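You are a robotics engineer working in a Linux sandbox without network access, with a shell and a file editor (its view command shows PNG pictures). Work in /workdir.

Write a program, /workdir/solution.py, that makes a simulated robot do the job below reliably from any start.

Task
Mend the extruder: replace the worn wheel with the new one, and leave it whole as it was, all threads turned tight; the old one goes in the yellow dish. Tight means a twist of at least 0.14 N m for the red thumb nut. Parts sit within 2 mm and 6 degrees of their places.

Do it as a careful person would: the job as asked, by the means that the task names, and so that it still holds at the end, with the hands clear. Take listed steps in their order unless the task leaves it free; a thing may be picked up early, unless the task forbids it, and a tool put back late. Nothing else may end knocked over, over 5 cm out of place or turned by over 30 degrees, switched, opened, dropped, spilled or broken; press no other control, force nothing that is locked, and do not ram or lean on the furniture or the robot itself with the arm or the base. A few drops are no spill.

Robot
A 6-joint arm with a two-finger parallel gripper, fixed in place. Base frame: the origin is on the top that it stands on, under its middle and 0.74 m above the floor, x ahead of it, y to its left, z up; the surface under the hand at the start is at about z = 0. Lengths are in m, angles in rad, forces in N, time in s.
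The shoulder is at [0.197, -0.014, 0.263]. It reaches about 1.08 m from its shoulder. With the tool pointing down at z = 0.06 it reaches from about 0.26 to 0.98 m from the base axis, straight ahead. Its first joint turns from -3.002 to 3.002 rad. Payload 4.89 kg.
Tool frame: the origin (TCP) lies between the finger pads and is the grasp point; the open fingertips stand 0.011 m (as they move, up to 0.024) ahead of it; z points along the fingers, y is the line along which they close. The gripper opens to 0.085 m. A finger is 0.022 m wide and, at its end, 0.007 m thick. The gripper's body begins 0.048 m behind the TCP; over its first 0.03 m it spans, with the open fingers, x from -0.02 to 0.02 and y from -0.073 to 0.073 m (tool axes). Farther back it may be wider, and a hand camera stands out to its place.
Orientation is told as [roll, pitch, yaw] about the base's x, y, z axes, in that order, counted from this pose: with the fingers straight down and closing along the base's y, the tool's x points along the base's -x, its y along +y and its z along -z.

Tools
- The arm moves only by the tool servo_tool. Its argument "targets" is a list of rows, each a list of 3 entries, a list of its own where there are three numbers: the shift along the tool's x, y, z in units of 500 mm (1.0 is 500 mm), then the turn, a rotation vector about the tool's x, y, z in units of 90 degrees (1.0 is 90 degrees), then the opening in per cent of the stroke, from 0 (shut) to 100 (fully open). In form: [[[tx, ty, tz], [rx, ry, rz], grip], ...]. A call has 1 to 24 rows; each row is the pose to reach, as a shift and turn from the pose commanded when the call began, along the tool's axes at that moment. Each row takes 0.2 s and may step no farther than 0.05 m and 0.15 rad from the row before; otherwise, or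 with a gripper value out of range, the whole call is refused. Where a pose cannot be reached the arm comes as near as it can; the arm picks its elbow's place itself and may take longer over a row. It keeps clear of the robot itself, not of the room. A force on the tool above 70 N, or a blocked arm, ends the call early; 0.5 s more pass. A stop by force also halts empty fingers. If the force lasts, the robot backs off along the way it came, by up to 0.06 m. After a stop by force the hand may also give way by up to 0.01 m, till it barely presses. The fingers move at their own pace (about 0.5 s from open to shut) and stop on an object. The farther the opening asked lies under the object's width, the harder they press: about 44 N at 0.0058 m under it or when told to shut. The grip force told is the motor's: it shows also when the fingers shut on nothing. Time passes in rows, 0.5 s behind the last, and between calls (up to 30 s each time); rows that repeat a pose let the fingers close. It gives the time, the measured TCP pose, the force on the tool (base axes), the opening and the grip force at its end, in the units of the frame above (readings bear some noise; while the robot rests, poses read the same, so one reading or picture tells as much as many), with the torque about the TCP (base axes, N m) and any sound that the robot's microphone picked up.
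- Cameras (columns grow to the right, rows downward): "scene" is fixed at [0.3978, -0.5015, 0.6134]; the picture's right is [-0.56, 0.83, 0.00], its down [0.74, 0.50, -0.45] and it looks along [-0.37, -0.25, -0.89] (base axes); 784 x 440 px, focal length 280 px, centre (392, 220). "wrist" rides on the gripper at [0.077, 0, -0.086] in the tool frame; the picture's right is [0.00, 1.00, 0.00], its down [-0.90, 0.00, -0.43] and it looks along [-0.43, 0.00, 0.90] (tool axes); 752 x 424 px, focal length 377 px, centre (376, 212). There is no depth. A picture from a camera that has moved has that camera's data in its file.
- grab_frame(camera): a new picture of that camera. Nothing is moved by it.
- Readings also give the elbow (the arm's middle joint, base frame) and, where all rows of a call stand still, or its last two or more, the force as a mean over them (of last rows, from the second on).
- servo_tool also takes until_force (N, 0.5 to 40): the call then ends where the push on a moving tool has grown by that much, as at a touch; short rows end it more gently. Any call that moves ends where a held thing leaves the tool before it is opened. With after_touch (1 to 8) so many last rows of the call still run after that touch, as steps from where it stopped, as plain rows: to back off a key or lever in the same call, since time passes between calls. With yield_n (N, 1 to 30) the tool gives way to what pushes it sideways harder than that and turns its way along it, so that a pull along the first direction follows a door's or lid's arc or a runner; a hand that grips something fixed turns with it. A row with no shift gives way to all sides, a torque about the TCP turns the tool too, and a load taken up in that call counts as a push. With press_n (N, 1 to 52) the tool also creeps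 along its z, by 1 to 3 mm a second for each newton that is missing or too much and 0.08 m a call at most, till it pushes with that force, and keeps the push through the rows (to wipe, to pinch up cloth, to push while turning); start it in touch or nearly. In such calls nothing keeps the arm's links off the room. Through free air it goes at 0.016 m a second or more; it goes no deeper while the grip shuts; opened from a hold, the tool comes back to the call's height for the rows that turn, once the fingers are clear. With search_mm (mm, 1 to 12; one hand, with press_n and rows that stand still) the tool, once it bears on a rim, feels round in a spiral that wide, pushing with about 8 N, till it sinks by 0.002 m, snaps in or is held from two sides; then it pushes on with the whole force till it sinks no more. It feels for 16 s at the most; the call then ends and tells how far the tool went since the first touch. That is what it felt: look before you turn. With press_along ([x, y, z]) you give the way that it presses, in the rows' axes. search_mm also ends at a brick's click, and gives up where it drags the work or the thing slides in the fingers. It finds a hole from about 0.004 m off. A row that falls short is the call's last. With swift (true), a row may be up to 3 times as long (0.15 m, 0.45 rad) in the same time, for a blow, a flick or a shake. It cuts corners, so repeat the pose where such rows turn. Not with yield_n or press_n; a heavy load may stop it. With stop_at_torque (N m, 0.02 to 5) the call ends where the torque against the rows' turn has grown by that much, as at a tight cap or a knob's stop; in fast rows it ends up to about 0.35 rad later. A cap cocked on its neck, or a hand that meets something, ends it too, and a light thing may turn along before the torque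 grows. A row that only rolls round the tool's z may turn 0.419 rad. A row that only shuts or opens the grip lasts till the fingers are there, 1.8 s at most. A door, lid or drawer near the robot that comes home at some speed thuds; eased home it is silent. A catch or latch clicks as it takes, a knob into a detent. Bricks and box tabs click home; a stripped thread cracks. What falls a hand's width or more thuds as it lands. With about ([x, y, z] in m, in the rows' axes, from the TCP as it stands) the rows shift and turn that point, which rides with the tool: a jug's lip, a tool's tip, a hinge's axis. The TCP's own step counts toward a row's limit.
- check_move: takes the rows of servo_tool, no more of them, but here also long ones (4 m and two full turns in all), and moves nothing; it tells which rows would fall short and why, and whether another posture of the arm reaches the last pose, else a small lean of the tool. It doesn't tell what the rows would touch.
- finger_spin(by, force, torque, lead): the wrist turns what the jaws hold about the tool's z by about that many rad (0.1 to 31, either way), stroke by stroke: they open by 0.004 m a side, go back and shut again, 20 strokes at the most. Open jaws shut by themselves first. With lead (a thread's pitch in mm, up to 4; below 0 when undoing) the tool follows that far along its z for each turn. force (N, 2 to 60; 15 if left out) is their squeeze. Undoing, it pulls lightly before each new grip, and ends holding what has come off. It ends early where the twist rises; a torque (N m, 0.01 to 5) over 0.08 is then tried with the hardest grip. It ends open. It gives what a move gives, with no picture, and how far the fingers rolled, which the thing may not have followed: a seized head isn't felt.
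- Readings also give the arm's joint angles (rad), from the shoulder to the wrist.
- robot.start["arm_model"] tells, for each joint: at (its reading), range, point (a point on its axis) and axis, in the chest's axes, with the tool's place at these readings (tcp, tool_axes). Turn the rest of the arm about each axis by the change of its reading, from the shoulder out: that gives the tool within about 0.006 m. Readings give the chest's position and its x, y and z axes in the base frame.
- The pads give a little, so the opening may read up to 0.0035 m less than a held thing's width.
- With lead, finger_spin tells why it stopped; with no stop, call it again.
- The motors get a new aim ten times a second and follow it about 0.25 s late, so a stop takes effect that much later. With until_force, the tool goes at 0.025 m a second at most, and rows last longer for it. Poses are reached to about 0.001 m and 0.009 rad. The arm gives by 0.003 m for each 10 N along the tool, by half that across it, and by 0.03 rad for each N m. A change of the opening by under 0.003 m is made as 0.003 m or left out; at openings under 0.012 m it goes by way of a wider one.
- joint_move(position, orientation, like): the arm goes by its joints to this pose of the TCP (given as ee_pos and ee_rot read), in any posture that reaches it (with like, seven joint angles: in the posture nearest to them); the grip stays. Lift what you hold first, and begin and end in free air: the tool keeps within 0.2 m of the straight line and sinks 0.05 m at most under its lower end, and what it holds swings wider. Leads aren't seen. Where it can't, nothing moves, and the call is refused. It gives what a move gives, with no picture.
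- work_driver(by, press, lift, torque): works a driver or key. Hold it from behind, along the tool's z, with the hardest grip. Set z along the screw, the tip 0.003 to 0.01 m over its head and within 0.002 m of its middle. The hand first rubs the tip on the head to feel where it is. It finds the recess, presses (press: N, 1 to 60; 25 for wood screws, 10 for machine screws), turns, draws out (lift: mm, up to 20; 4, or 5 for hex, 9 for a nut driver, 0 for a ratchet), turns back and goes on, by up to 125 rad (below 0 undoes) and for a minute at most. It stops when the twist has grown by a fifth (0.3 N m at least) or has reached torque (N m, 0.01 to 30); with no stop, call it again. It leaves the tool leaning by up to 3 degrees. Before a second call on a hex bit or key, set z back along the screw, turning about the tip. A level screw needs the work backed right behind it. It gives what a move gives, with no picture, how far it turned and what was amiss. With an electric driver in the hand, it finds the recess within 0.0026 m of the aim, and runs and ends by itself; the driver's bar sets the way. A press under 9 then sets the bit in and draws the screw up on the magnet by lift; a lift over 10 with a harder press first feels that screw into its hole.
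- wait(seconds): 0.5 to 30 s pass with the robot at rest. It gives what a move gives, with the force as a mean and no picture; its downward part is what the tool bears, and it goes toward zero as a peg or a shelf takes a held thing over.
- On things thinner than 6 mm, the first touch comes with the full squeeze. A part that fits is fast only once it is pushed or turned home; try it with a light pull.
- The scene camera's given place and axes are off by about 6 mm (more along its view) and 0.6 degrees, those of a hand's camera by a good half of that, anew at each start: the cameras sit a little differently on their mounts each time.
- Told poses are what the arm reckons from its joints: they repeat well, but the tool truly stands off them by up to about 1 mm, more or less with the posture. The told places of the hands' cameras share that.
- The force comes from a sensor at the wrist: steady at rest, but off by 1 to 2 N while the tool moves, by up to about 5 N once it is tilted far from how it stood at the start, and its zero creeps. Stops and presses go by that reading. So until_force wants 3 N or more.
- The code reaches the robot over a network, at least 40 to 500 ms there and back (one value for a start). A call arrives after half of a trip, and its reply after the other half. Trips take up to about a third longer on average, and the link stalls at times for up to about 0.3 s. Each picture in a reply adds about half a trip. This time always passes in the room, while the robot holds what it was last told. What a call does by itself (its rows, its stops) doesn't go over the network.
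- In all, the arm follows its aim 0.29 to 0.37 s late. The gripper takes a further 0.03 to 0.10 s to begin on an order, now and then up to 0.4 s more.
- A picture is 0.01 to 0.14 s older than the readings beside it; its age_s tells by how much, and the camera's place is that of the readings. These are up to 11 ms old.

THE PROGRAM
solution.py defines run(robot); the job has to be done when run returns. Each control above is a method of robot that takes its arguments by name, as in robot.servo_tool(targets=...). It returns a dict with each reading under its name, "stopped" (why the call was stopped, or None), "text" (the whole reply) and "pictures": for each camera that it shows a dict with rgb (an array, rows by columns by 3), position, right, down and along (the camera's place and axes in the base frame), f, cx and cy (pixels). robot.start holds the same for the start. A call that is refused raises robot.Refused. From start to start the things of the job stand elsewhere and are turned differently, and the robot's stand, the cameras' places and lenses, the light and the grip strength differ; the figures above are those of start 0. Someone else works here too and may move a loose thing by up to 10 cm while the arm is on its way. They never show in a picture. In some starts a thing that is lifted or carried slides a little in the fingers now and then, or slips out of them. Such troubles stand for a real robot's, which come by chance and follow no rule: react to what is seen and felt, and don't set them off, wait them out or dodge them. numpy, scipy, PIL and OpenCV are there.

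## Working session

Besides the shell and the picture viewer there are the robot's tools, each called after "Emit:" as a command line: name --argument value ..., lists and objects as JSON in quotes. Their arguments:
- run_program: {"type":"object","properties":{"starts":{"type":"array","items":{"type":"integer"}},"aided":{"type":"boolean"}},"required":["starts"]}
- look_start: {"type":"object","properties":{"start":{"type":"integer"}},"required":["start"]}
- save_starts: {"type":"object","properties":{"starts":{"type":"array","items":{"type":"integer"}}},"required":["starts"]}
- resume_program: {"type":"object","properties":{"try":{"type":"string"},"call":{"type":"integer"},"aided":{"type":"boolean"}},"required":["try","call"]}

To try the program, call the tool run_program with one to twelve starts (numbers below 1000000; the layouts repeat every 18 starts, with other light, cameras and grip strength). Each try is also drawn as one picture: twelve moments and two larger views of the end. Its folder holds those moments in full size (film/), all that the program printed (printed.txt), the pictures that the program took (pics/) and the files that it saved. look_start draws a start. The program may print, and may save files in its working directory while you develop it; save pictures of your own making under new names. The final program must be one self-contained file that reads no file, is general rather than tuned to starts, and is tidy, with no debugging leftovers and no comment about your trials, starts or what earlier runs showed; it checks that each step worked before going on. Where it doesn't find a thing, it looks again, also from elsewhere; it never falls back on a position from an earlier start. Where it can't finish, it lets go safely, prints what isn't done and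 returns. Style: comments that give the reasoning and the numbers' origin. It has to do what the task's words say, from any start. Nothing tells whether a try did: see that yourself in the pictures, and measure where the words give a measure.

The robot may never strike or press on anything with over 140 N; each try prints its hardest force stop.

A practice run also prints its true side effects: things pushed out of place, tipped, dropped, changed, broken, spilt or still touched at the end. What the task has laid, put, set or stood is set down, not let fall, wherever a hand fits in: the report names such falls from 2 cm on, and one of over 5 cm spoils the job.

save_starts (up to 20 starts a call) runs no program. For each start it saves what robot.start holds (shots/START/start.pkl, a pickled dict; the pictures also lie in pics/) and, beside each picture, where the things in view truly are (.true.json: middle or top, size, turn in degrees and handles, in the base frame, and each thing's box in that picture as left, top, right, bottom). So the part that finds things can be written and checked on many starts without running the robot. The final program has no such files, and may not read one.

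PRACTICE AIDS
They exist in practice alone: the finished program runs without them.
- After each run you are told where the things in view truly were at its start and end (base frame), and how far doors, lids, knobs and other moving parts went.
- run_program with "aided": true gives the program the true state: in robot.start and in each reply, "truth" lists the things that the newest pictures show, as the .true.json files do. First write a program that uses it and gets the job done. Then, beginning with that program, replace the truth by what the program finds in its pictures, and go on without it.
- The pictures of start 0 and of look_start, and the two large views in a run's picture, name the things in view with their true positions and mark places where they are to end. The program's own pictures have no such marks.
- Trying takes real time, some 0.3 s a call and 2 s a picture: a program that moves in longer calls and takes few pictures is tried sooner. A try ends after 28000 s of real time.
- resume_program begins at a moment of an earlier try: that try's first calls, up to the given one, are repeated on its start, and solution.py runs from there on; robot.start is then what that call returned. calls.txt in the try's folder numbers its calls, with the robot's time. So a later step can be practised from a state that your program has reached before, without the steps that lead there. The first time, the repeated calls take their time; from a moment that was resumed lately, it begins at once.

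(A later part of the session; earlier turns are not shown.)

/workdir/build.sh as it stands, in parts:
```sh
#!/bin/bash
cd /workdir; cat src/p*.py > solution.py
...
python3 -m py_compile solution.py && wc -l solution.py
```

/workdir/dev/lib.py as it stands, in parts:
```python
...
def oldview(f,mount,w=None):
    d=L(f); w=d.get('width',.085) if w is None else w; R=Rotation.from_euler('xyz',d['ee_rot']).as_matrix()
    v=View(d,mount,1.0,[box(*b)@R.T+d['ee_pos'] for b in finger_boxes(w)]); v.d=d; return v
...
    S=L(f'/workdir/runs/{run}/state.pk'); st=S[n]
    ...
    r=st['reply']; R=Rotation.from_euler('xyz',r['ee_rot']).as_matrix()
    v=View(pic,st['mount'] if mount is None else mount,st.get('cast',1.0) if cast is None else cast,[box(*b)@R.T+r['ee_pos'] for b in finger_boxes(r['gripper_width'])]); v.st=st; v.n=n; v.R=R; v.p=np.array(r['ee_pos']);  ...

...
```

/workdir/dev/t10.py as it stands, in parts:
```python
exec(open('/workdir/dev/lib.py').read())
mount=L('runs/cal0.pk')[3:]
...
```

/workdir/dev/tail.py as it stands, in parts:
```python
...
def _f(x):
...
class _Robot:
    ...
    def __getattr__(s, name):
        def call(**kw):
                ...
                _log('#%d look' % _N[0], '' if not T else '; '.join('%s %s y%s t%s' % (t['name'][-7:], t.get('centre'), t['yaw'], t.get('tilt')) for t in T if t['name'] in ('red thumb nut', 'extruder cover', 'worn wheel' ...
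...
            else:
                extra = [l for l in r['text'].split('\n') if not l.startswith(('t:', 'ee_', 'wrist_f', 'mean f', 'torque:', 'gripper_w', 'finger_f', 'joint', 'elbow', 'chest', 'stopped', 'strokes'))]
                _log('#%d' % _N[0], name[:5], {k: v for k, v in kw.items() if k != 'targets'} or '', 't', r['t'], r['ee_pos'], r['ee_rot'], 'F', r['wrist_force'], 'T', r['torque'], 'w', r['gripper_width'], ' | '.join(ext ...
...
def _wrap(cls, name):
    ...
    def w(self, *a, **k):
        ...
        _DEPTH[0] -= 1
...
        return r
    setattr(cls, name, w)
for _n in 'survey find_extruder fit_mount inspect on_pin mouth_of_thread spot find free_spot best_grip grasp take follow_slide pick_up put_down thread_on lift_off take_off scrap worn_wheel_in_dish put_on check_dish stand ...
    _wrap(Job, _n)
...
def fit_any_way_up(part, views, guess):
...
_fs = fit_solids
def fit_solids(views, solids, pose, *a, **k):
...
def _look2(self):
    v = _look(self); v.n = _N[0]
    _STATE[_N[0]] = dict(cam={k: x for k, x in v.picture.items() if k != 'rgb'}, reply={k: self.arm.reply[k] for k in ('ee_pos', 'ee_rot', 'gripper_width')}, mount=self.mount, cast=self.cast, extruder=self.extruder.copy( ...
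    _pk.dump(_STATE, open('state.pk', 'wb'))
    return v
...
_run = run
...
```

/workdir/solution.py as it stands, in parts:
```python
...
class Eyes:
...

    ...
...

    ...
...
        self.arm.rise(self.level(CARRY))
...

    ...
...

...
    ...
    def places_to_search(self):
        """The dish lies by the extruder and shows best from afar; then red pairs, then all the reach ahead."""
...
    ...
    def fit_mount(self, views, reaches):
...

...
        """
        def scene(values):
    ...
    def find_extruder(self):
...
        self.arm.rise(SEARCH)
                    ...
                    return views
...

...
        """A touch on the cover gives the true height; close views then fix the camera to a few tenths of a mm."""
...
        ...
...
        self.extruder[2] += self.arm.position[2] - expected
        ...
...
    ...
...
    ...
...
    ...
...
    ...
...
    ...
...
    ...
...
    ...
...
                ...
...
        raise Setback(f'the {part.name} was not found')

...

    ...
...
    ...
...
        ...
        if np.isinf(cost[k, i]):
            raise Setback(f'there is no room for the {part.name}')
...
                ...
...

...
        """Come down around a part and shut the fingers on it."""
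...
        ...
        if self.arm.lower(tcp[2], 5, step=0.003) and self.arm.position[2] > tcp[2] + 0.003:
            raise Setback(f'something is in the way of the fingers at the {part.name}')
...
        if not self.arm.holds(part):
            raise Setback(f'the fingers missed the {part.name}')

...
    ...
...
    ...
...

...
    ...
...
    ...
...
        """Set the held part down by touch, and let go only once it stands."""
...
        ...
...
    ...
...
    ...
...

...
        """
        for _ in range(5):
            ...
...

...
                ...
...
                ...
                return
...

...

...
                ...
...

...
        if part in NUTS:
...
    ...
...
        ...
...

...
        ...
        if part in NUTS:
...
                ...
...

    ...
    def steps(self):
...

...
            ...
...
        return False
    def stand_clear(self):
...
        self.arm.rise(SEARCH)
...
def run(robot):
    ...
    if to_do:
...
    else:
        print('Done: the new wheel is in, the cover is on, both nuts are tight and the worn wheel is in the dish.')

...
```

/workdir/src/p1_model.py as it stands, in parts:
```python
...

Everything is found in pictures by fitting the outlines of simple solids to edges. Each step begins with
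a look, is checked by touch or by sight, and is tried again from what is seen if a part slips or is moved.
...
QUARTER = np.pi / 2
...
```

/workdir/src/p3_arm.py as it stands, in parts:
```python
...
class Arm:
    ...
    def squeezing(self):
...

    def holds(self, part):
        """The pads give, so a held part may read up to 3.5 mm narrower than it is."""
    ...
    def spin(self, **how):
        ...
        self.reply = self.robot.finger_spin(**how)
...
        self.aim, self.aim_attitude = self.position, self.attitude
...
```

```bash
cd /workdir && wc -l src/*.py && python3 - <<'EOF'
p='/workdir/src/p3_arm.py'; s=open(p).read()
s=s.replace("""        return self.reply['finger_force'] > 5

    def holds""","""        return self.opening - 0.085 * self.grip / 100 > 0.003

    def holds""")
s=s.replace("self.grip = max(100 * (self.opening - SQUEEZE * self.squeezing) / 0.085, 0.0)","self.grip = max(100 * (self.opening - SQUEEZE * (self.reply['finger_force'] > 5)) / 0.085, 0.0)")
open(p,'w').write(s)
EOF
cat > src/p4_job.py <<'EOF'

# ---------------------------------------------------------------- the job

class Eyes:
    """Where things are: the hand camera, its calibration, and what it has last seen."""

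    def __init__(self, robot):
        self.robot, self.arm = robot, Arm(robot)
        self.mount, self.cast = np.zeros(6), 1.0                    # the hand camera's errors
        self.extruder = np.array([0, 0, PLATE_THICKNESS, 0, 0.0])   # its pose, refreshed at every step
        self.bench = None
        self.fitted = {FAR_NUT, NEAR_NUT, COVER, WORN_WHEEL}        # the parts that are on the extruder
        self.last_seen = {}                                         # the loose ones, as last seen or left

    def level(self, height):
        return self.extruder[2] + height

    def at(self, x, z=0.0):
        return posed([x, 0.0, z], self.extruder)

    def home(self, part):
        """The pose of a part on its seat."""
        return np.r_[self.at(part.x, part.seat + part.height / 2), self.extruder[3], 0.0]

    def yaws(self, place, *turns):
        return [yaw for yaw in self.extruder[3] + np.array(turns) if self.arm.can_face(place, yaw)]

    def travel(self, place, yaw, pitch=0.0, opening=None, rest=0):
        """Up, across above the extruder's height, and down. The fingers open or shut only while they are above it."""
        self.arm.rise(self.level(CARRY))
        over = np.r_[place[:2], max(self.level(CARRY), place[2])]
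        self.arm.move(over, yaw, pitch, opening, rest=rest)
        if over[2] > place[2]:
            self.arm.move(place, yaw, pitch)

    def look(self):
        picture = self.robot.grab_frame(camera='wrist')['pictures']['wrist']
        fingers = [box(*ends) @ self.arm.attitude.T + self.arm.position for ends in finger_boxes(self.arm.opening)]
        return View(picture, self.mount, self.cast, fingers)

    def look_from(self, place, height, yaw):
        """Empty fingers open wide, out of the picture's middle."""
        opening = None if self.arm.squeezing else 0.085
        self.travel([place[0], place[1], self.level(height)], yaw, opening=opening, rest=2)
        return self.look()

    def overview(self):
        """A view of the plate; a part in the hand is not lifted higher for it."""
        height = CARRY if self.arm.squeezing else WIDE
        return self.look_from(self.extruder, height, self.yaws(self.extruder, QUARTER, -QUARTER)[0])

    # -------- finding the extruder and calibrating the camera on it

    def places_to_search(self):
        """The dish lies by the extruder and shows best from afar; then red pairs, then all the reach ahead."""
        arm = self.arm
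        pictures = [self.robot.grab_frame(camera='scene')['pictures']['scene'], *self.robot.start['pictures'].values()]
        views = [self.look()] + [View(picture) for picture in pictures]
        places = [place for sizes in ((0.08, 0.102), (0.06, 0.12)) for view in views
                  for place in view.blobs('yellow', 0.025, *sizes)]
        places += [pose[:3] for view in views for pose in nut_pairs(view)] + [arm.position]
        angles = sorted(np.arange(-2, 2.1, 0.8), key=lambda angle: abs(angle - arm.bearing(arm.position)))
        places += [arm.axis + 0.55 * turn(angle)[:, 0] for angle in angles]
        tried = []
        for place in places:
            reachable = 0.2 < arm.distance(place) < 0.95 and abs(arm.bearing(place)) < 2.4
            if reachable and all(apart(place, other) > 0.12 for other in tried):
                tried.append(place)
                yield arm.axis + np.clip(arm.distance(place), 0.42, 0.75) * turn(arm.bearing(place))[:, 0]

    def fit_mount(self, views, reaches):
        """Fit the extruder's pose and the camera's mount together, and return how well its worst part matches.

        Views from opposite sides tell the two apart. The mount is held stiffly to the 3 to 5 mm and
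        0.006 rad that it may be off, since the points of one edge err together.
        """
        def scene(values):
            return [(view, camera, posed(solid, values), colour) for view in views
                    for camera in [Camera(view.picture, values[5:])] for solid, colour in ASSEMBLED]

        spread = [0.005, 0.005, 0, 0.05, 0] + [0.003, 0.003, 0.005] + [0.006] * 3
        values, matches = fit(scene, np.r_[self.extruder, self.mount], spread, reaches, stiffness=2)
        match = min(mean_match(column) for column in matches.reshape(len(views), -1).T)
        if match > 0.45:
            self.extruder, self.mount = values[:5], values[5:]
        return match

    def find_extruder(self):
        """The leaflet shows the extruder life-size, but only the real one fits from opposite sides."""
        self.arm.rise(SEARCH)
        for place in self.places_to_search():
            found = []
            for side in (0, QUARTER, -QUARTER):
                self.arm.sweep([place[0], place[1], SEARCH], self.arm.bearing(place) + side)
                view = self.look()
                found += [fit_solids([view], ASSEMBLED, pose, [0.005, 0.005, 0, 0.1, 0], (4, 2.5))
                          for pose in nut_pairs(view)]
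            tried = []
            for pose, match in sorted(found, key=lambda item: -item[1]):
                if match < 0.35 or not 0.28 < self.arm.distance(pose) < 0.9 or any(apart(pose, p) < 0.03 for p in tried):
                    continue
                tried.append(pose)
                self.extruder, views = pose, []
                # Not all from over its middle, where its turn and the camera's would look alike.
                for x, side in ((0.10, -QUARTER), (0.05, 0), (0, QUARTER)):
                    for yaw in self.yaws(self.at(x), side):
                        self.arm.sweep(self.at(x, WIDE), yaw)
                        views.append(self.look())
                self.cast = Bench(pose, 1).cast([View(view.picture) for view in views])
                views = [View(view.picture, cast=self.cast) for view in views]
                if self.fit_mount(views, (14, 7, 4, 2.5)) > 0.45:
                    return views
        raise Setback('the extruder was not found')

    def survey(self):
        """A touch on the cover gives the true height; close views then fix the camera to a few tenths of a mm."""
        wide = self.find_extruder()
        expected = self.level(NUT_SEAT) + fingertip(0)
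        self.travel(self.at(0, CARRY), self.yaws(self.extruder, QUARTER, -QUARTER)[0], opening=0.0)
        if self.arm.lower(expected + 0.012, 4, step=0.004) or not self.arm.lower(expected - 0.015, 4, step=0.001):
            raise Setback('the cover is not where it was seen')
        self.extruder[2] += self.arm.position[2] - expected
        close = [self.look_from(self.extruder, CARRY + 0.005, yaw)
                 for yaw in self.yaws(self.extruder, QUARTER, 0, -QUARTER)]
        if self.fit_mount(close + wide, (12, 6, 3, 2.5)) <= 0.45:
            raise Setback('the extruder does not look as it should')
        close, wide = ([View(view.picture, self.mount, self.cast) for view in views] for views in (close, wide))
        cap = box((-0.003,) * 3, (0.003,) * 3)
        blue = {end: sum(view.share('blue', posed(cap + FITTING * [end, side, 1], self.extruder))
                         for view in close + wide for side in (-1, 1)) for end in (-1, 1)}
        self.bench = Bench(self.extruder, max(blue, key=blue.get))
        for part in (NEW_WHEEL, DISH):
            for pose in self.spot(part, wide, 0.45)[:1]:
                self.last_seen[part] = pose

    # -------- the extruder's state

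    def inspect(self):
        """Look at the extruder from its end and its side, and find its pose anew: it has 1 mm of play in its nest."""
        yaws = sorted(self.yaws(self.extruder, 0, QUARTER, -QUARTER)[:2], key=lambda yaw: abs(wrap(yaw - self.arm.yaw)))
        views = [self.look_from(self.extruder, CARRY + 0.005, yaw) for yaw in yaws]
        pose, match = max((fit_solids(views, [solid], self.extruder, [0.002, 0.002, 0, 0.02, 0])
                           for solid in (on_extruder(COVER), (DECK, 'orange'))), key=lambda item: item[1])
        if match > 0.55:
            self.extruder = pose
        return views

    def on_pin(self, part, views):
        """The part's pose if it is over its pins, be it on its seat or held up above it; else None."""
        # Brass mirrors the deck, so of the new wheel only the top face counts.
        solid = part.solid[part.solid[:, 2] > 0] if part is NEW_WHEEL else part.solid
        home, free = self.home(part), 0.03 * (not part.round)
        highest = part.pin_top - part.seat
        best, best_match = None, 0.5
        for lift, pitch in itertools.product(np.arange(0, highest, 0.004), (0,) if part.round else (0, -0.12, 0.12)):
            pose, match = fit_solids(views, [(solid, part.colour)], home + [0, 0, lift, 0, pitch],
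                                     [0.001, 0.001, 0.002, free, free], (5, 3, 2.5))
            if (match > best_match and apart(pose, home) < 0.003 and -0.002 < pose[2] - home[2] < highest + 0.001
                    and coloured_as(part, pose, views)):
                best, best_match = pose, match
            if best_match > 0.75:
                break
        (self.fitted.discard if best is None else self.fitted.add)(part)
        return best

    def seated(self, part, pose):
        """Heights are seen to about 0.5 mm, and the task allows 2 mm and 6 degrees."""
        return pose is not None and pose[2] - self.home(part)[2] < 0.0015 and abs(pose[4]) < 0.03

    def mouth_of_thread(self, nut, views):
        """Where a loose nut rests on its stud. The cover has play on the studs, so the stud itself is sought."""
        stud, match = fit_solids(views, [(cylinder(STUD_RADIUS, NUT_SEAT, STUD_TOP), 'steel')],
                                 np.r_[self.at(nut.x), 0, 0], [0.001, 0.001, 0, 0, 0], (4, 2.5))
        place = stud if match > 0.5 else self.at(nut.x)
        return np.r_[place[:2], self.level(THREAD_START + nut.height / 2), self.extruder[3], 0.0]

    # -------- loose parts

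    def spot(self, part, views, least):
        """Poses at which the part matches at least so well, the likeliest first."""
        bench, before = self.bench, self.last_seen.get(part)
        guesses = bench.likely_poses(part, views, 0.0, bench.past_edge < 0.2, 5)
        if part.round and (part in NUTS) == (COVER in self.fitted):
            guesses += bench.likely_poses(part, views, part.seat, bench.under(self.extruder, 0.105, 0.052), 2)
        twins = [self.home(nut) if nut in self.fitted else self.last_seen.get(nut)
                 for nut in NUTS if part in NUTS and nut is not part]
        found = []
        for guess in guesses:
            pose, match = fit_any_way_up(part, views, guess)
            if (match > least and abs(pose[2] - guess[2]) < 0.016 and coloured_as(part, pose, views)
                    and all(twin is None or apart(pose, twin) > 0.012 for twin in twins)):
                if before is not None:
                    match -= apart(pose, before)
                    if not part.round:
                        # Both ends look alike; the one nearest to the last known keeps the cover as it was.
                        pose[3] = before[3] + wrap(2 * (pose[3] - before[3])) / 2
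                found.append((match, pose))
        return [pose for _, pose in sorted(found, key=lambda item: -item[0])]

    def look_closely(self, place):
        """Two views at right angles, with the camera neither behind the extruder nor out by the leaflet."""
        def drawback(yaw):
            line = np.array(place[:3]) - np.outer([0, 0.03, 0.06, 0.1], turn(yaw)[:, 0])
            cells = self.bench.cells(line)
            behind = (np.abs(self.bench.X[cells]) < 0.06) & (np.abs(self.bench.Y[cells]) < 0.033)
            return 9 * behind[1:3].any() + 90 * max(self.bench.past_edge[cells][3] - 0.03, 0)

        yaws = sorted(self.yaws(place, 0, QUARTER, -QUARTER, np.pi),
                      key=lambda yaw: drawback(yaw) + abs(wrap(yaw - self.arm.yaw)))
        second = next(yaw for yaw in yaws[1:] if abs(wrap(yaw - yaws[0])) < 2)
        return [self.look_from(place, CLOSE, yaw) for yaw in (yaws[0], second)]

    def places_to_look(self, part):
        """Where the part was last seen, then wherever wide views from several sides suggest."""
        if part in self.last_seen:
            yield self.last_seen[part]
        for x in (0.0, 0.17, -0.08):
            views = [self.look_from(self.at(x), WIDE, yaw) for yaw in self.yaws(self.at(x), -QUARTER, QUARTER)]
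            yield from self.spot(part, views, 0.4)[:2]

    def find(self, part):
        """A loose thing's pose, and close views of it from right above."""
        for place in self.places_to_look(part):
            for _ in range(2):
                views = self.look_closely(place)
                poses = self.spot(part, views, 0.5 if part is DISH else 0.6)
                if not poses:
                    break
                if apart(poses[0], place) < 0.04:
                    self.last_seen[part] = poses[0]
                    return poses[0], views
                place = poses[0]
        raise Setback(f'the {part.name} was not found')


class Hands(Eyes):
    """Taking, carrying and setting down."""

    def __init__(self, robot):
        super().__init__(robot)
        self.held = None            # the part in the fingers,
        self.in_hand = None         # its pose in the hand's axes,
        self.in_hand_match = 0.0    # and how well the picture matched that pose when it was taken

    @staticmethod
    def grip_offset(part, part_pitch=0.0, pitch=0.0, ahead=0.0):
        """Where a part's middle is to be in the hand's axes: the lowest corner of the pads just clears its support."""
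        above_tips = part.half_height(part_pitch) - TIP_GAP - 0.011 * abs(np.sin(pitch))
        return np.array([ahead, 0.0, above_tips]) @ turn(0, pitch) - fingertip(part.width) * UP

    @staticmethod
    def hand_points(part, offset, pitch):
        """The underside of the open hand, from the middle of the part."""
        return underside(finger_boxes(part.width + ROOMY) + BODY_BOXES, pitch) - turn(0, pitch) @ offset

    def free_spot(self, part, view, pitch=0.0):
        """A pose for the part on bare plate, near by, and with room for the hand at that pitch."""
        arm, bench = self.arm, self.bench
        heights = bench.heights([view], self.fitted, self.last_seen.get(DISH))
        places = bench.points(part.height / 2)[::5, ::5][bench.past_edge[::5, ::5] < -0.015]
        # A strongly pitched hand leans away from the robot, where its wrist stays off the table.
        yaws = self.extruder[3] + np.array([0.0] if pitch else [0, QUARTER, -QUARTER])
        half = np.array([part.length, part.width, part.height - 0.002]) / 2
        for_part = bench.room(np.where(bench.past_edge > -0.004, 1, heights), underside([(-half, half)]), places, yaws)
        for_hand = bench.room(heights, self.hand_points(part, self.grip_offset(part, 0, pitch), pitch), places, yaws)
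        # The shoulder passes close by the leaflet as the arm swings right, so spots to the right cost extra.
        cost = (apart(places.T, self.extruder) + 1.5 * np.maximum(arm.swing(self.extruder) - arm.swing(places.T), 0)
                + 4 * np.maximum(0.028 - for_part, 0) + 6 * np.maximum(0.016 - for_hand, 0)
                + 0.02 * np.arange(len(yaws))[:, None])
        # Nearer than 0.29 m to the first joint the wrist would meet the shoulder, as check_move tells.
        cost[(for_part < 0.006) | (for_hand < 0.005) | ~arm.can_face(places.T, yaws[:, None])
             | (arm.distance(places.T) < 0.30) | (arm.distance(places.T) > 0.9 - 0.24 * np.sin(pitch))] = np.inf
        k, i = np.unravel_index(cost.argmin(), cost.shape)
        if np.isinf(cost[k, i]):
            raise Setback(f'there is no room for the {part.name}')
        return np.r_[places[i], yaws[k], 0.0]

    def best_grip(self, part, pose, views, ahead):
        """The hand's yaw and pitch that leave it most room around a loose part, of those that the arm reaches."""
        heights = self.bench.heights(views, self.fitted, self.last_seen.get(DISH), [posed(part.solid, pose)])
        if part.round and abs(np.sin(pose[4])) < 0.5:
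            turns = np.arange(-11, 12) * np.pi / 12
            yaws, costs = self.extruder[3] + turns, 0.0005 * np.abs(turns)
        else:
            yaws, costs = pose[3] + np.array([0, np.pi]), np.array([0, 0.006 * (part not in WHEELS)])
        # A nut that lies upside down has far to roll, so the hand starts leaning back if it can.
        wanted, grips = PITCH_BACK * (pose[4] < -2), []
        for pitch in {wanted, 0.0, 0.2, 0.4} if part.round else {0.0}:
            offset = self.grip_offset(part, pose[4], pitch, ahead)
            gaps = self.bench.room(heights, self.hand_points(part, offset, pitch), pose[None, :3], yaws)[:, 0]
            # 4 mm of room are needed, and more is welcome.
            merits = np.minimum(gaps, 0.004) + np.minimum(gaps, 0.016) / 4 - costs - 0.02 * abs(pitch - wanted)
            grips += [(merit, yaw, pitch, pose[:3] - turn(yaw, pitch) @ offset) for merit, yaw in zip(merits, yaws)]
        for _, yaw, pitch, tcp in sorted(grips, key=lambda grip: -grip[0]):
            if self.arm.can_face(tcp, yaw) and self.arm.reaches(tcp, yaw, pitch):
                return yaw, pitch
        raise Setback(f'the {part.name} is out of reach')

    def grasp(self, part, pose, yaw, pitch=0.0, ahead=0.0):
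        """Come down around a part and shut the fingers on it."""
        tcp = pose[:3] - turn(yaw, pitch) @ self.grip_offset(part, pose[4], pitch, ahead)
        above = tcp + (2 * part.half_height(pose[4]) + 0.012) * UP
        self.travel(above, yaw, pitch, part.width + ROOMY)
        self.arm.settle(above, yaw, pitch)
        if self.arm.lower(tcp[2], 5, step=0.003) and self.arm.position[2] > tcp[2] + 0.003:
            raise Setback(f'something is in the way of the fingers at the {part.name}')
        self.arm.jaws(part.width - SQUEEZE)
        if not self.arm.holds(part):
            raise Setback(f'the fingers missed the {part.name}')

    def take(self, part, pose, yaw, pitch=0.0, ahead=0.0):
        """Grasp a part, and note just how it sits in the fingers."""
        self.grasp(part, pose, yaw, pitch, ahead)
        # A pitch counts the other way when the hand faces a part's other end; a wheel is alike both ways up.
        lean = pose[4] * np.sign(np.cos(yaw - pose[3])) if part not in WHEELS else pose[4]
        lean -= 2 * np.pi * (lean > 1) + pitch
        self.held, self.in_hand = part, np.r_[((pose[:3] - self.arm.position) @ self.arm.attitude) * [1, 0, 1], 0, lean]
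        seen, self.in_hand_match = self.fit_held(self.look_in_hand(), self.in_hand, slid=False)
        if self.in_hand_match > 0.45:
            self.in_hand = seen

    def look_in_hand(self):
        view = self.look()
        view.camera.refer_to(self.arm.position, self.arm.attitude)
        return view

    def fit_held(self, view, guess, slid):
        """One picture tells depth poorly, so depth and lean stay as known unless the part has slid."""
        return fit_loose(self.held, [view], guess, [0.003, 0.0003, 0.003 * slid, 0, 0.15 * slid], (8, 4, 2.5))

    def follow_slide(self):
        """See whether the held part has slid in the fingers, and if so where to. Returns whether its pose is known."""
        view = self.look_in_hand()
        pose, match = self.fit_held(view, self.in_hand, slid=False)
        if abs(pose[0] - self.in_hand[0]) < 0.0008 and match > max(self.in_hand_match - 0.25, 0.45):
            return True
        starts = [self.in_hand + [0, 0, dz, 0, lean] for dz in (0, -0.004, 0.004) for lean in (0, -0.3, 0.3)]
        # Of two poses that look alike, the one nearer to the old is the likelier.
        pose, match = max((self.fit_held(view, start, slid=True) for start in starts),
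                          key=lambda item: item[1] - 15 * np.linalg.norm((item[0] - self.in_hand)[:3]))
        if match > 0.55:
            self.in_hand, self.in_hand_match = pose, match
        return match > 0.55

    def check_hold(self):
        if not self.arm.holds(self.held):
            raise Setback(f'the {self.held.name} slipped out of the fingers')

    def hand_for(self, pose, most=0.3):
        """The hand's place and pitch that stand the held part at a pose, or as upright as `most` pitch can."""
        pitch = np.clip(-self.in_hand[4], -0.3, most)
        lift = self.held.half_height(pitch + self.in_hand[4]) - self.held.height / 2
        return pose[:3] + lift * UP - turn(pose[3], pitch) @ self.in_hand[:3], pitch

    def carry(self, pose, clearance, most=0.3):
        """Lift the held part gently over the extruder's height, and bring it above a pose."""
        tcp, pitch = self.hand_for(pose, most)
        self.arm.rise(self.level(CARRY), step=0.012)
        self.check_hold()
        self.arm.move([tcp[0], tcp[1], self.arm.aim[2]], pose[3], pitch, step=0.025)
        self.check_hold()
        self.arm.move(tcp + clearance * UP, pose[3], pitch, step=0.02)
        self.check_hold()

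    def release(self):
        if self.arm.squeezing:
            self.arm.jaws(self.arm.opening + ROOMY)
        self.held = None
        self.arm.rise(self.level(CARRY))

    def put_down(self, pose, most=0.3):
        """Set the held part down by touch, and let go only once it stands."""
        self.carry(pose, 0.030, most)
        self.follow_slide()
        tcp, pitch = self.hand_for(pose, most)
        self.arm.move(tcp + 0.022 * UP, pose[3], pitch)
        self.arm.lower(tcp[2] - 0.014, 4)
        self.check_hold()
        if self.arm.position[2] > tcp[2] + 0.010:
            raise Setback(f'something is in the way under the {self.held.name}')
        self.last_seen[self.held] = pose
        self.release()

    def empty_hand(self):
        """Set down what the fingers still hold, or note where it has left them."""
        if self.held and self.arm.holds(self.held):
            self.put_down(self.free_spot(self.held, self.overview()))
        elif self.held:
            self.last_seen[self.held] = np.r_[self.arm.position[:2], self.level(0), self.arm.yaw, 0.0]
        self.release()

    def pick_up(self, part, ahead=0.0, upright=True):
        """Find a loose part and take it with a level hand.

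        One that has toppled is rolled on by pitching the hand, till it tips upright as it is set down;
        one that only a leaning hand gets at is moved to a free spot first. Turning a nut over takes two rolls.
        """
        for _ in range(5):
            pose, views = self.find(part)
            if abs(pose[2] - self.level(part.half_height(pose[4]))) < 0.0015:
                pose[2] = self.level(part.half_height(pose[4]))
            toppled = upright and abs(pose[4]) > 1
            if toppled:
                views.append(self.overview())
            yaw, pitch = self.best_grip(part, pose, views, 0.0 if toppled else ahead)
            if not toppled and not (pitch and upright):
                return self.take(part, pose, yaw, pitch, ahead)
            most = PITCH_FORTH if toppled else pitch
            spot = self.free_spot(part, views[-1] if toppled else self.overview(), most)
            self.take(part, pose, yaw, pitch, 0.0 if toppled else ahead)
            self.put_down(spot, most)
        raise Setback(f'the {part.name} does not stay upright')

    def thread_on(self, pose, force):
        """Lower the held part over its pins to a pose, feeling for them if it lands on their tips."""
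        part = self.held
        depth = self.level(part.pin_top) - (pose[2] - part.height / 2)
        self.carry(pose, depth + 0.010)
        if not self.follow_slide() or abs(self.in_hand[4]) > 0.12 or np.any(
                np.abs(self.in_hand[:3] - self.grip_offset(part, ahead=self.ahead(part))) > [0.004, 0.002, 0.006]):
            raise Setback(f'the {part.name} has slid too far in the fingers')
        tcp, pitch = self.hand_for(pose)
        self.arm.settle(tcp + (depth + 0.005) * UP, pose[3], pitch)
        for feel in (False, True):
            if feel:
                self.arm.move(self.arm.aim, rest=2, press_n=force, search_mm=3)
                self.check_hold()
            self.arm.lower(tcp[2] - 0.002, force, step=0.001)
            self.check_hold()
            if self.arm.position[2] - tcp[2] < depth - 0.003:
                return
        raise Setback(f'the {part.name} did not go over its pin')

    def ahead(self, part):
        return self.bench.facing * WHEEL_AHEAD * (part in WHEELS)


class Job(Hands):
    """The steps. Each may be begun again after a setback, since it starts from what it sees."""

    def spin_nut(self, nut, ending, **how):
        """Turn the nut till finger_spin tells that ending. The thread has 6.5 turns, and a call makes 2 or 3."""
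        self.held = None
        for _ in range(5):
            stopped = self.arm.spin(force=40, **how)
            if ending in stopped:
                return
            if 'nothing' in stopped:
                break
            if apart(self.at(nut.x), self.arm.position) > 0.0015:
                self.arm.move(np.r_[self.at(nut.x)[:2], self.arm.aim[2]], pitch=0.0)
        raise Setback(f'the {nut.name} does not follow the fingers')

    def lift_off(self, part, pose):
        """Take a part from its pins into the hand; a nut is unscrewed for that."""
        if part in NUTS:
            self.grasp(part, pose, pose[3])
            self.spin_nut(part, 'come off', by=-31, lead=-THREAD_PITCH)
            self.held, self.in_hand, self.in_hand_match = part, np.r_[self.grip_offset(part), 0, 0], 0.0
        else:
            self.take(part, pose, pose[3], ahead=self.ahead(part))
        self.fitted.discard(part)

    def take_off(self, part):
        spot = self.free_spot(part, self.overview())
        pose = self.on_pin(part, self.inspect())
        if pose is None:
            self.pick_up(part)
            return self.put_down(self.free_spot(part, self.overview()))
        self.lift_off(part, pose)
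        self.put_down(spot)

    def worn_wheel_in_dish(self):
        wheel, views = self.find(WORN_WHEEL)
        dish = (self.spot(DISH, views, 0.5) or [None])[0]
        return dish is not None and np.all(np.abs((wheel - dish)[:3] @ turn(dish[3])) < [0.036, 0.029, 0.006])

    def scrap(self):
        dish = self.find(DISH)[0]
        pose = None if COVER in self.fitted else self.on_pin(WORN_WHEEL, self.inspect())
        if pose is None:
            self.pick_up(WORN_WHEEL, upright=False)
            self.in_hand[4] += QUARTER * (self.in_hand[4] < -1)
        else:
            self.lift_off(WORN_WHEEL, pose)
        self.put_down(np.r_[dish[:2], self.level(DISH_FLOOR + WORN_WHEEL.height / 2), self.extruder[3], 0.0])
        if not self.worn_wheel_in_dish():
            raise Setback('the worn wheel is not in the dish')

    def put_on(self, part):
        """Bring a wheel or the cover down on its seat, or screw a nut down till it is tight."""
        views = self.inspect()
        pose = self.on_pin(part, views)
        if pose is None:
            target = self.mouth_of_thread(part, views) if part in NUTS else self.home(part)
            self.pick_up(part, self.ahead(part))
            # A nut only has to be set on; the others are pushed home.
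            self.thread_on(target, 6 if part in NUTS else 12)
            self.last_seen[part] = target
            if part in NUTS and np.abs(self.in_hand - np.r_[self.grip_offset(part), 0, 0]).max() > 0.0015:
                self.release()
                self.grasp(part, target, target[3])
        elif part in NUTS:
            self.grasp(part, pose, pose[3])
        if part in NUTS:
            self.spin_nut(part, 'torque asked', by=31, lead=THREAD_PITCH, torque=TIGHTEN_TO)
        self.release()
        pose = self.on_pin(part, self.inspect())
        if not self.seated(part, pose):
            if pose is not None:
                self.lift_off(part, pose)
            raise Setback(f'the {part.name} is not down on its seat')

    def check_dish(self):
        if not self.worn_wheel_in_dish():
            self.scrap()

    def steps(self):
        return [('find the extruder', self.survey),
                ('take off the far nut', self.take_off, FAR_NUT),
                ('take off the near nut', self.take_off, NEAR_NUT),
                ('take off the cover', self.take_off, COVER),
                ('put the worn wheel in the dish', self.scrap),
                ('fit the new wheel', self.put_on, NEW_WHEEL),
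                ('fit the cover', self.put_on, COVER),
                ('screw on the near nut', self.put_on, NEAR_NUT),
                ('screw on the far nut', self.put_on, FAR_NUT),
                ('try the near nut again, now that the cover has settled', self.put_on, NEAR_NUT),
                ('see that the worn wheel is still in the dish', self.check_dish)]

    def attempt(self, step, *args):
        """Returns whether the step was done."""
        for _ in range(TRIES):
            try:
                self.empty_hand()
                step(*args)
                return True
            except (Setback, self.robot.Refused) as setback:
                print(f'Setback: {setback}.')
        return False

    def stand_clear(self):
        """Rise and swing left, which takes the shoulder away from the leaflet."""
        self.arm.rise(SEARCH)
        angle = self.arm.bearing(self.arm.aim) + 0.4
        place = self.arm.axis + max(self.arm.distance(self.arm.aim), 0.5) * turn(angle)[:, 0]
        self.arm.sweep([place[0], place[1], SEARCH], angle)


def run(robot):
    job = Job(robot)
    to_do = job.steps()
    while to_do and job.attempt(*to_do[0][1:]):
        to_do.pop(0)
    job.attempt(job.stand_clear)
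    if to_do:
        print(f'Not done: {"; ".join(step[0] for step in to_do)}.')
    else:
        print('Done: the new wheel is in, the cover is on, both nuts are tight and the worn wheel is in the dish.')
EOF
python3 - <<'EOF'
p='/workdir/dev/tail.py'; s=open(p).read()
s=s.replace("    if isinstance(x, Hold): return 'Hold%s lean %.3f' % (_f(x.offset), x.lean)\n","")
s=s.replace("""            else:
                extra =""","""            elif name == 'check_move':
                _log('#%d check' % _N[0], r['text'][:70])
            else:
                extra =""")
s=s.replace("if r is not None or name in ('rests_at', 'spot'): _log('<', name, r)","if r is not None or name in ('on_pin', 'spot'): _log('<', name, r)")
s=s.replace("if name in ('inspect', 'calibrate'): _log('  extruder', self.extruder, 'facing', self.facing)","if name in ('inspect', 'survey', 'fit_mount'): _log('  extruder', self.extruder, *([self.mount, self.cast, self.bench and self.bench.facing] if name != 'inspect' else []))\n        if name in ('take', 'follow_slide'): _log('  in_hand', self.in_hand, self.in_hand_match)")
i=s.index("for _n in 'find_extruder"); j=s.index("_fs = fit_solids")
s=s[:i]+"""for _n in 'survey find_extruder fit_mount inspect on_pin mouth_of_thread spot find free_spot best_grip grasp take follow_slide pick_up put_down thread_on lift_off take_off scrap worn_wheel_in_dish put_on check_dish stand_clear'.split():
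    _wrap(Job, _n)
_fa = fit_any_way_up
def fit_any_way_up(part, views, guess):
    r = _fa(part, views, guess); _log('  fit', part.colour, r[0], 'm', r[1]); return r
_eh = Job.empty_hand
def _eh2(self):
    if self.held: _log('> empty_hand', self.held)
    return _eh(self)
Job.empty_hand = _eh2
"""+s[j:]
s=s.replace("mount=self.mount, extruder=None if self.extruder is None else self.extruder.copy(), facing=self.facing,","mount=self.mount, cast=self.cast, extruder=self.extruder.copy(), facing=self.bench and self.bench.facing, fitted=[p.name for p in self.fitted],")
s=s.replace("_look = Job.look\n","_look = Eyes.look\n").replace("Job.look = _look2","Eyes.look = _look2")
s=s.replace("r = _fs(views, solids, pose, *a, **k); _log('  fit', solids[-1][1], r[0], 'm', r[1], 'from', np.asarray(pose)[:3]); return r","r = _fs(views, solids, pose, *a, **k); _log('  fit', solids[-1][1], r[0], 'm', r[1]); return r")
open(p,'w').write(s)
p='/workdir/dev/lib.py'; s=open(p).read()
s=s.replace("def runview(run,n,mount=None):","def runview(run,n,mount=None,cast=None):").replace("v=View(pic,st['mount'] if mount is None else mount,[","v=View(pic,st['mount'] if mount is None else mount,st.get('cast',1.0) if cast is None else cast,[").replace("v=View(d,mount,[box","v=View(d,mount,1.0,[box")
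open(p,'w').write(s)
EOF
./build.sh
```

```text
  153 src/p1_model.py
  338 src/p2_vision.py
  151 src/p3_arm.py
  445 src/p4_job.py
 1087 total
1268 solution.py
```

```bash
cd /workdir && cat build.sh && wc -l src/*.py && cat src/p1_model.py
```

```text
#!/bin/bash
cd /workdir; cat src/p*.py > solution.py
if [ "$1" != final ]; then cat dev/tail.py >> solution.py; [ -n "$1" ] && cat "$1" >> solution.py; fi
python3 -m py_compile solution.py && wc -l solution.py
  153 src/p1_model.py
  338 src/p2_vision.py
  151 src/p3_arm.py
  559 src/p4_job.py
 1201 total
"""Mend the extruder: nuts and cover off, worn wheel into the dish, new wheel on, cover and nuts back.

Everything is found in pictures by fitting the outlines of simple solids to edges. Each step begins with
a look, is checked by touch or by sight, and is tried again from what is seen if a part slips or is moved.
Lengths are in m, angles in rad. A pose is (x, y, z, yaw, pitch) of a thing's middle.
"""
import itertools
from dataclasses import dataclass

import cv2
import numpy as np
from scipy import ndimage
from scipy.optimize import least_squares
from scipy.spatial.transform import Rotation

UP = np.array([0.0, 0.0, 1.0])
QUARTER = np.pi / 2


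class Setback(Exception):
    """A step went wrong in a way that a fresh look and another try may mend."""


def wrap(angle):
    return (angle + np.pi) % (2 * np.pi) - np.pi


def turn(yaw, pitch=0.0):
    cy, sy, cp, sp = np.cos(yaw), np.sin(yaw), np.cos(pitch), np.sin(pitch)
    return np.array([[cy * cp, -sy, cy * sp], [sy * cp, cy, sy * sp], [-sp, 0.0, cp]])


def posed(points, pose):
    return np.asarray(points) @ turn(pose[3], pose[4]).T + pose[:3]


def apart(a, b):
    """The level distance between two places or poses."""
    return np.hypot(a[0] - b[0], a[1] - b[1])


def box(low, high):
    return np.array(list(itertools.product(*zip(low, high))), float)


def prism(length, width, radius, low, high):
    """Corners of an upright prism on a rounded rectangle; a cylinder if the radius fills it."""
    angle = (np.arange(32) + 0.5) * np.pi / 16
    way = np.c_[np.cos(angle), np.sin(angle)]
    rim = np.sign(way) * [length / 2 - radius, width / 2 - radius] + radius * way
    return np.vstack([np.c_[rim, np.full(len(rim), z)] for z in (low, high)])


def cylinder(radius, low, high):
    return prism(2 * radius, 2 * radius, radius, low, high)


# ---------------------------------------------------------------- the things and their measures
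# Sizes are as the things measure in calibrated pictures and by touch. The extruder's frame has its
# origin on the jig's plate under the shaft, and x along the studs, away from the robot.

STUD_X, STUD_RADIUS, BORE_RADIUS = 0.038, 0.0024, 0.0027
THREAD_PITCH = 0.8                  # mm, M5
WHEEL_SEAT, SHAFT_TOP = 0.0555, 0.0805
COVER_SEAT, NUT_SEAT, STUD_TOP = 0.0735, 0.0825, 0.0935
THREAD_START = 0.0875               # a loose nut sinks to here over the stud's plain tip
DECK = box((-0.0497, -0.0228, 0.0457), (0.0497, 0.0228, 0.0548))    # the orange plate
FITTING = np.array([0.011, 0.032, 0.063])       # the blue caps on the filament guides, one on each side
PLATE_HALF, PLATE_SHIFT, PLATE_THICKNESS = (0.30, 0.12), 0.015, 0.0095
DISH_FLOOR, DISH_WALL = 0.0035, 0.004
# The extruder's fixed blocks as (x from, x to, |y| from, |y| to, top), with x toward the guides:
# foot and nest, deck, guides, idler, shaft, and the two posts with their studs.
BLOCKS = [(-0.064, 0.064, 0, 0.049, 0.006), (-0.050, 0.050, 0, 0.023, WHEEL_SEAT), (0.005, 0.017, 0.014, 0.036, 0.069),
          (0.010, 0.023, 0, 0.007, 0.069), (-0.003, 0.003, 0, 0.003, SHAFT_TOP),
          (-0.045, -0.031, 0, 0.007, STUD_TOP), (0.031, 0.045, 0, 0.007, STUD_TOP)]
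# The guides begin 5.5 mm from the shaft's cross line; pads of 22 mm pass them when set back by 7 mm.
WHEEL_AHEAD = 0.007


@dataclass(frozen=True, eq=False)
class Part:
    name: str
    colour: str           # the picture map in which it stands out
    length: float
    width: float          # across the jaws
    height: float
    solid: np.ndarray     # what makes its outline, about its middle
    x: float = 0.0        # its place on the extruder,
    seat: float = 0.0     # the height of its underside there,
    pin_top: float = 0.0  # and the top of the pins that it goes over

    @property
    def round(self):
        return self.length == self.width

    def half_height(self, pitch):
        return (abs(np.cos(pitch)) * self.height + abs(np.sin(pitch)) * self.length) / 2


# Only the upper 10 mm of a nut are knurled; the narrow boss under them tells which way up it lies.
KNURL, BOSS = cylinder(0.0103, -0.0037, 0.0065), cylinder(0.005, -0.0065, -0.0037)
FAR_NUT = Part('far thumb nut', 'red', 0.022, 0.022, 0.013, KNURL, STUD_X, NUT_SEAT, STUD_TOP)
NEAR_NUT = Part('near thumb nut', 'red', 0.022, 0.022, 0.013, KNURL, -STUD_X, NUT_SEAT, STUD_TOP)
WHEEL = cylinder(0.0089, -0.0075, 0.0079)
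NEW_WHEEL = Part('new wheel', 'brass', 0.018, 0.018, 0.016, WHEEL, 0.0, WHEEL_SEAT, SHAFT_TOP)
WORN_WHEEL = Part('worn wheel', 'dark', 0.018, 0.018, 0.016, WHEEL, 0.0, WHEEL_SEAT, SHAFT_TOP)
COVER = Part('cover', 'dark', 0.100, 0.046, 0.009, box((-0.0499, -0.0229, -0.0045), (0.0499, 0.0229, 0.0045)),
             0.0, COVER_SEAT, STUD_TOP)
DISH = Part('dish', 'yellow', 0.090, 0.076, 0.020, prism(0.090, 0.076, 0.008, -0.010, 0.010))
NUTS, WHEELS = (FAR_NUT, NEAR_NUT), (NEW_WHEEL, WORN_WHEEL)

# The task asks for 0.14 N m; the margin covers the sensor's noise and the drag of the fingers.
TIGHTEN_TO = 0.25

# Heights of the TCP over the plate: carried parts clear the nuts by 14 mm at CARRY, the camera sees
# a hand's reach around at CLOSE and the whole plate at WIDE. SEARCH (base frame) is above all table things.
CARRY, CLOSE, WIDE, SEARCH = 0.137, 0.150, 0.300, 0.42
# The fingers open 6 mm a side around a part, and are told 10 mm under its width: that is the full
# squeeze, and if they find nothing they do not swing on down into the plate. Their tips keep 2.5 mm off it.
ROOMY, SQUEEZE, TIP_GAP = 0.012, 0.010, 0.0025
# How far the hand can pitch at plate height: till the camera, or the gripper's body, is 3 cm over it.
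PITCH_BACK, PITCH_FORTH = -0.45, 0.95
TRIES = 8


def fingertip(opening):
    """How far the fingertips stand below the TCP; they swing on an arc from 24 mm (shut) to 11 mm (open)."""
    return float(np.interp(opening, [0, 0.022, 0.034, 0.046, 0.060, 0.085],
                           [0.0242, 0.024, 0.0231, 0.0215, 0.0187, 0.011]))


def finger_boxes(opening):
    """Pads, their backs, knuckles and links as (low, high) corners, from the TCP in the hand's axes."""
    inner, tip = opening / 2, -fingertip(opening)
    side = [(0.011, inner + 0.0075, 0.0, 0.038), (0.0075, inner + 0.0155, 0.006, 0.038),
            (0.014, inner + 0.018, 0.036, 0.070), (0.014, inner + 0.038, 0.042, 0.070),
            (0.020, min(inner + 0.055, 0.073), 0.055, 0.070)]
    return [((-half, sign * inner, tip + low), (half, sign * outer, tip + high))
            for half, outer, low, high in side for sign in (-1, 1)]


# The gripper's body as the robot's description gives it, the camera's housing around its place, and the wrist.
BODY_BOXES = [((-0.020, -0.073, 0.048), (0.020, 0.073, 0.078)), ((-0.105, -0.045, 0.065), (0.040, 0.045, 0.110)),
              ((-0.060, -0.060, 0.130), (0.060, 0.060, 0.300))]


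def underside(boxes, pitch=0.0):
    """The lowest points of pitched boxes, about 1 cm apart."""
    points = np.array([point for corners in boxes for point in itertools.product(
        *[np.linspace(a, b, int(abs(b - a) / 0.01) + 2) for a, b in zip(*corners)])]) @ turn(0, pitch).T
    points = points[np.argsort(points[:, 2])]
    return points[np.unique(np.round(points[:, :2] / 0.004), axis=0, return_index=True)[1]]
```

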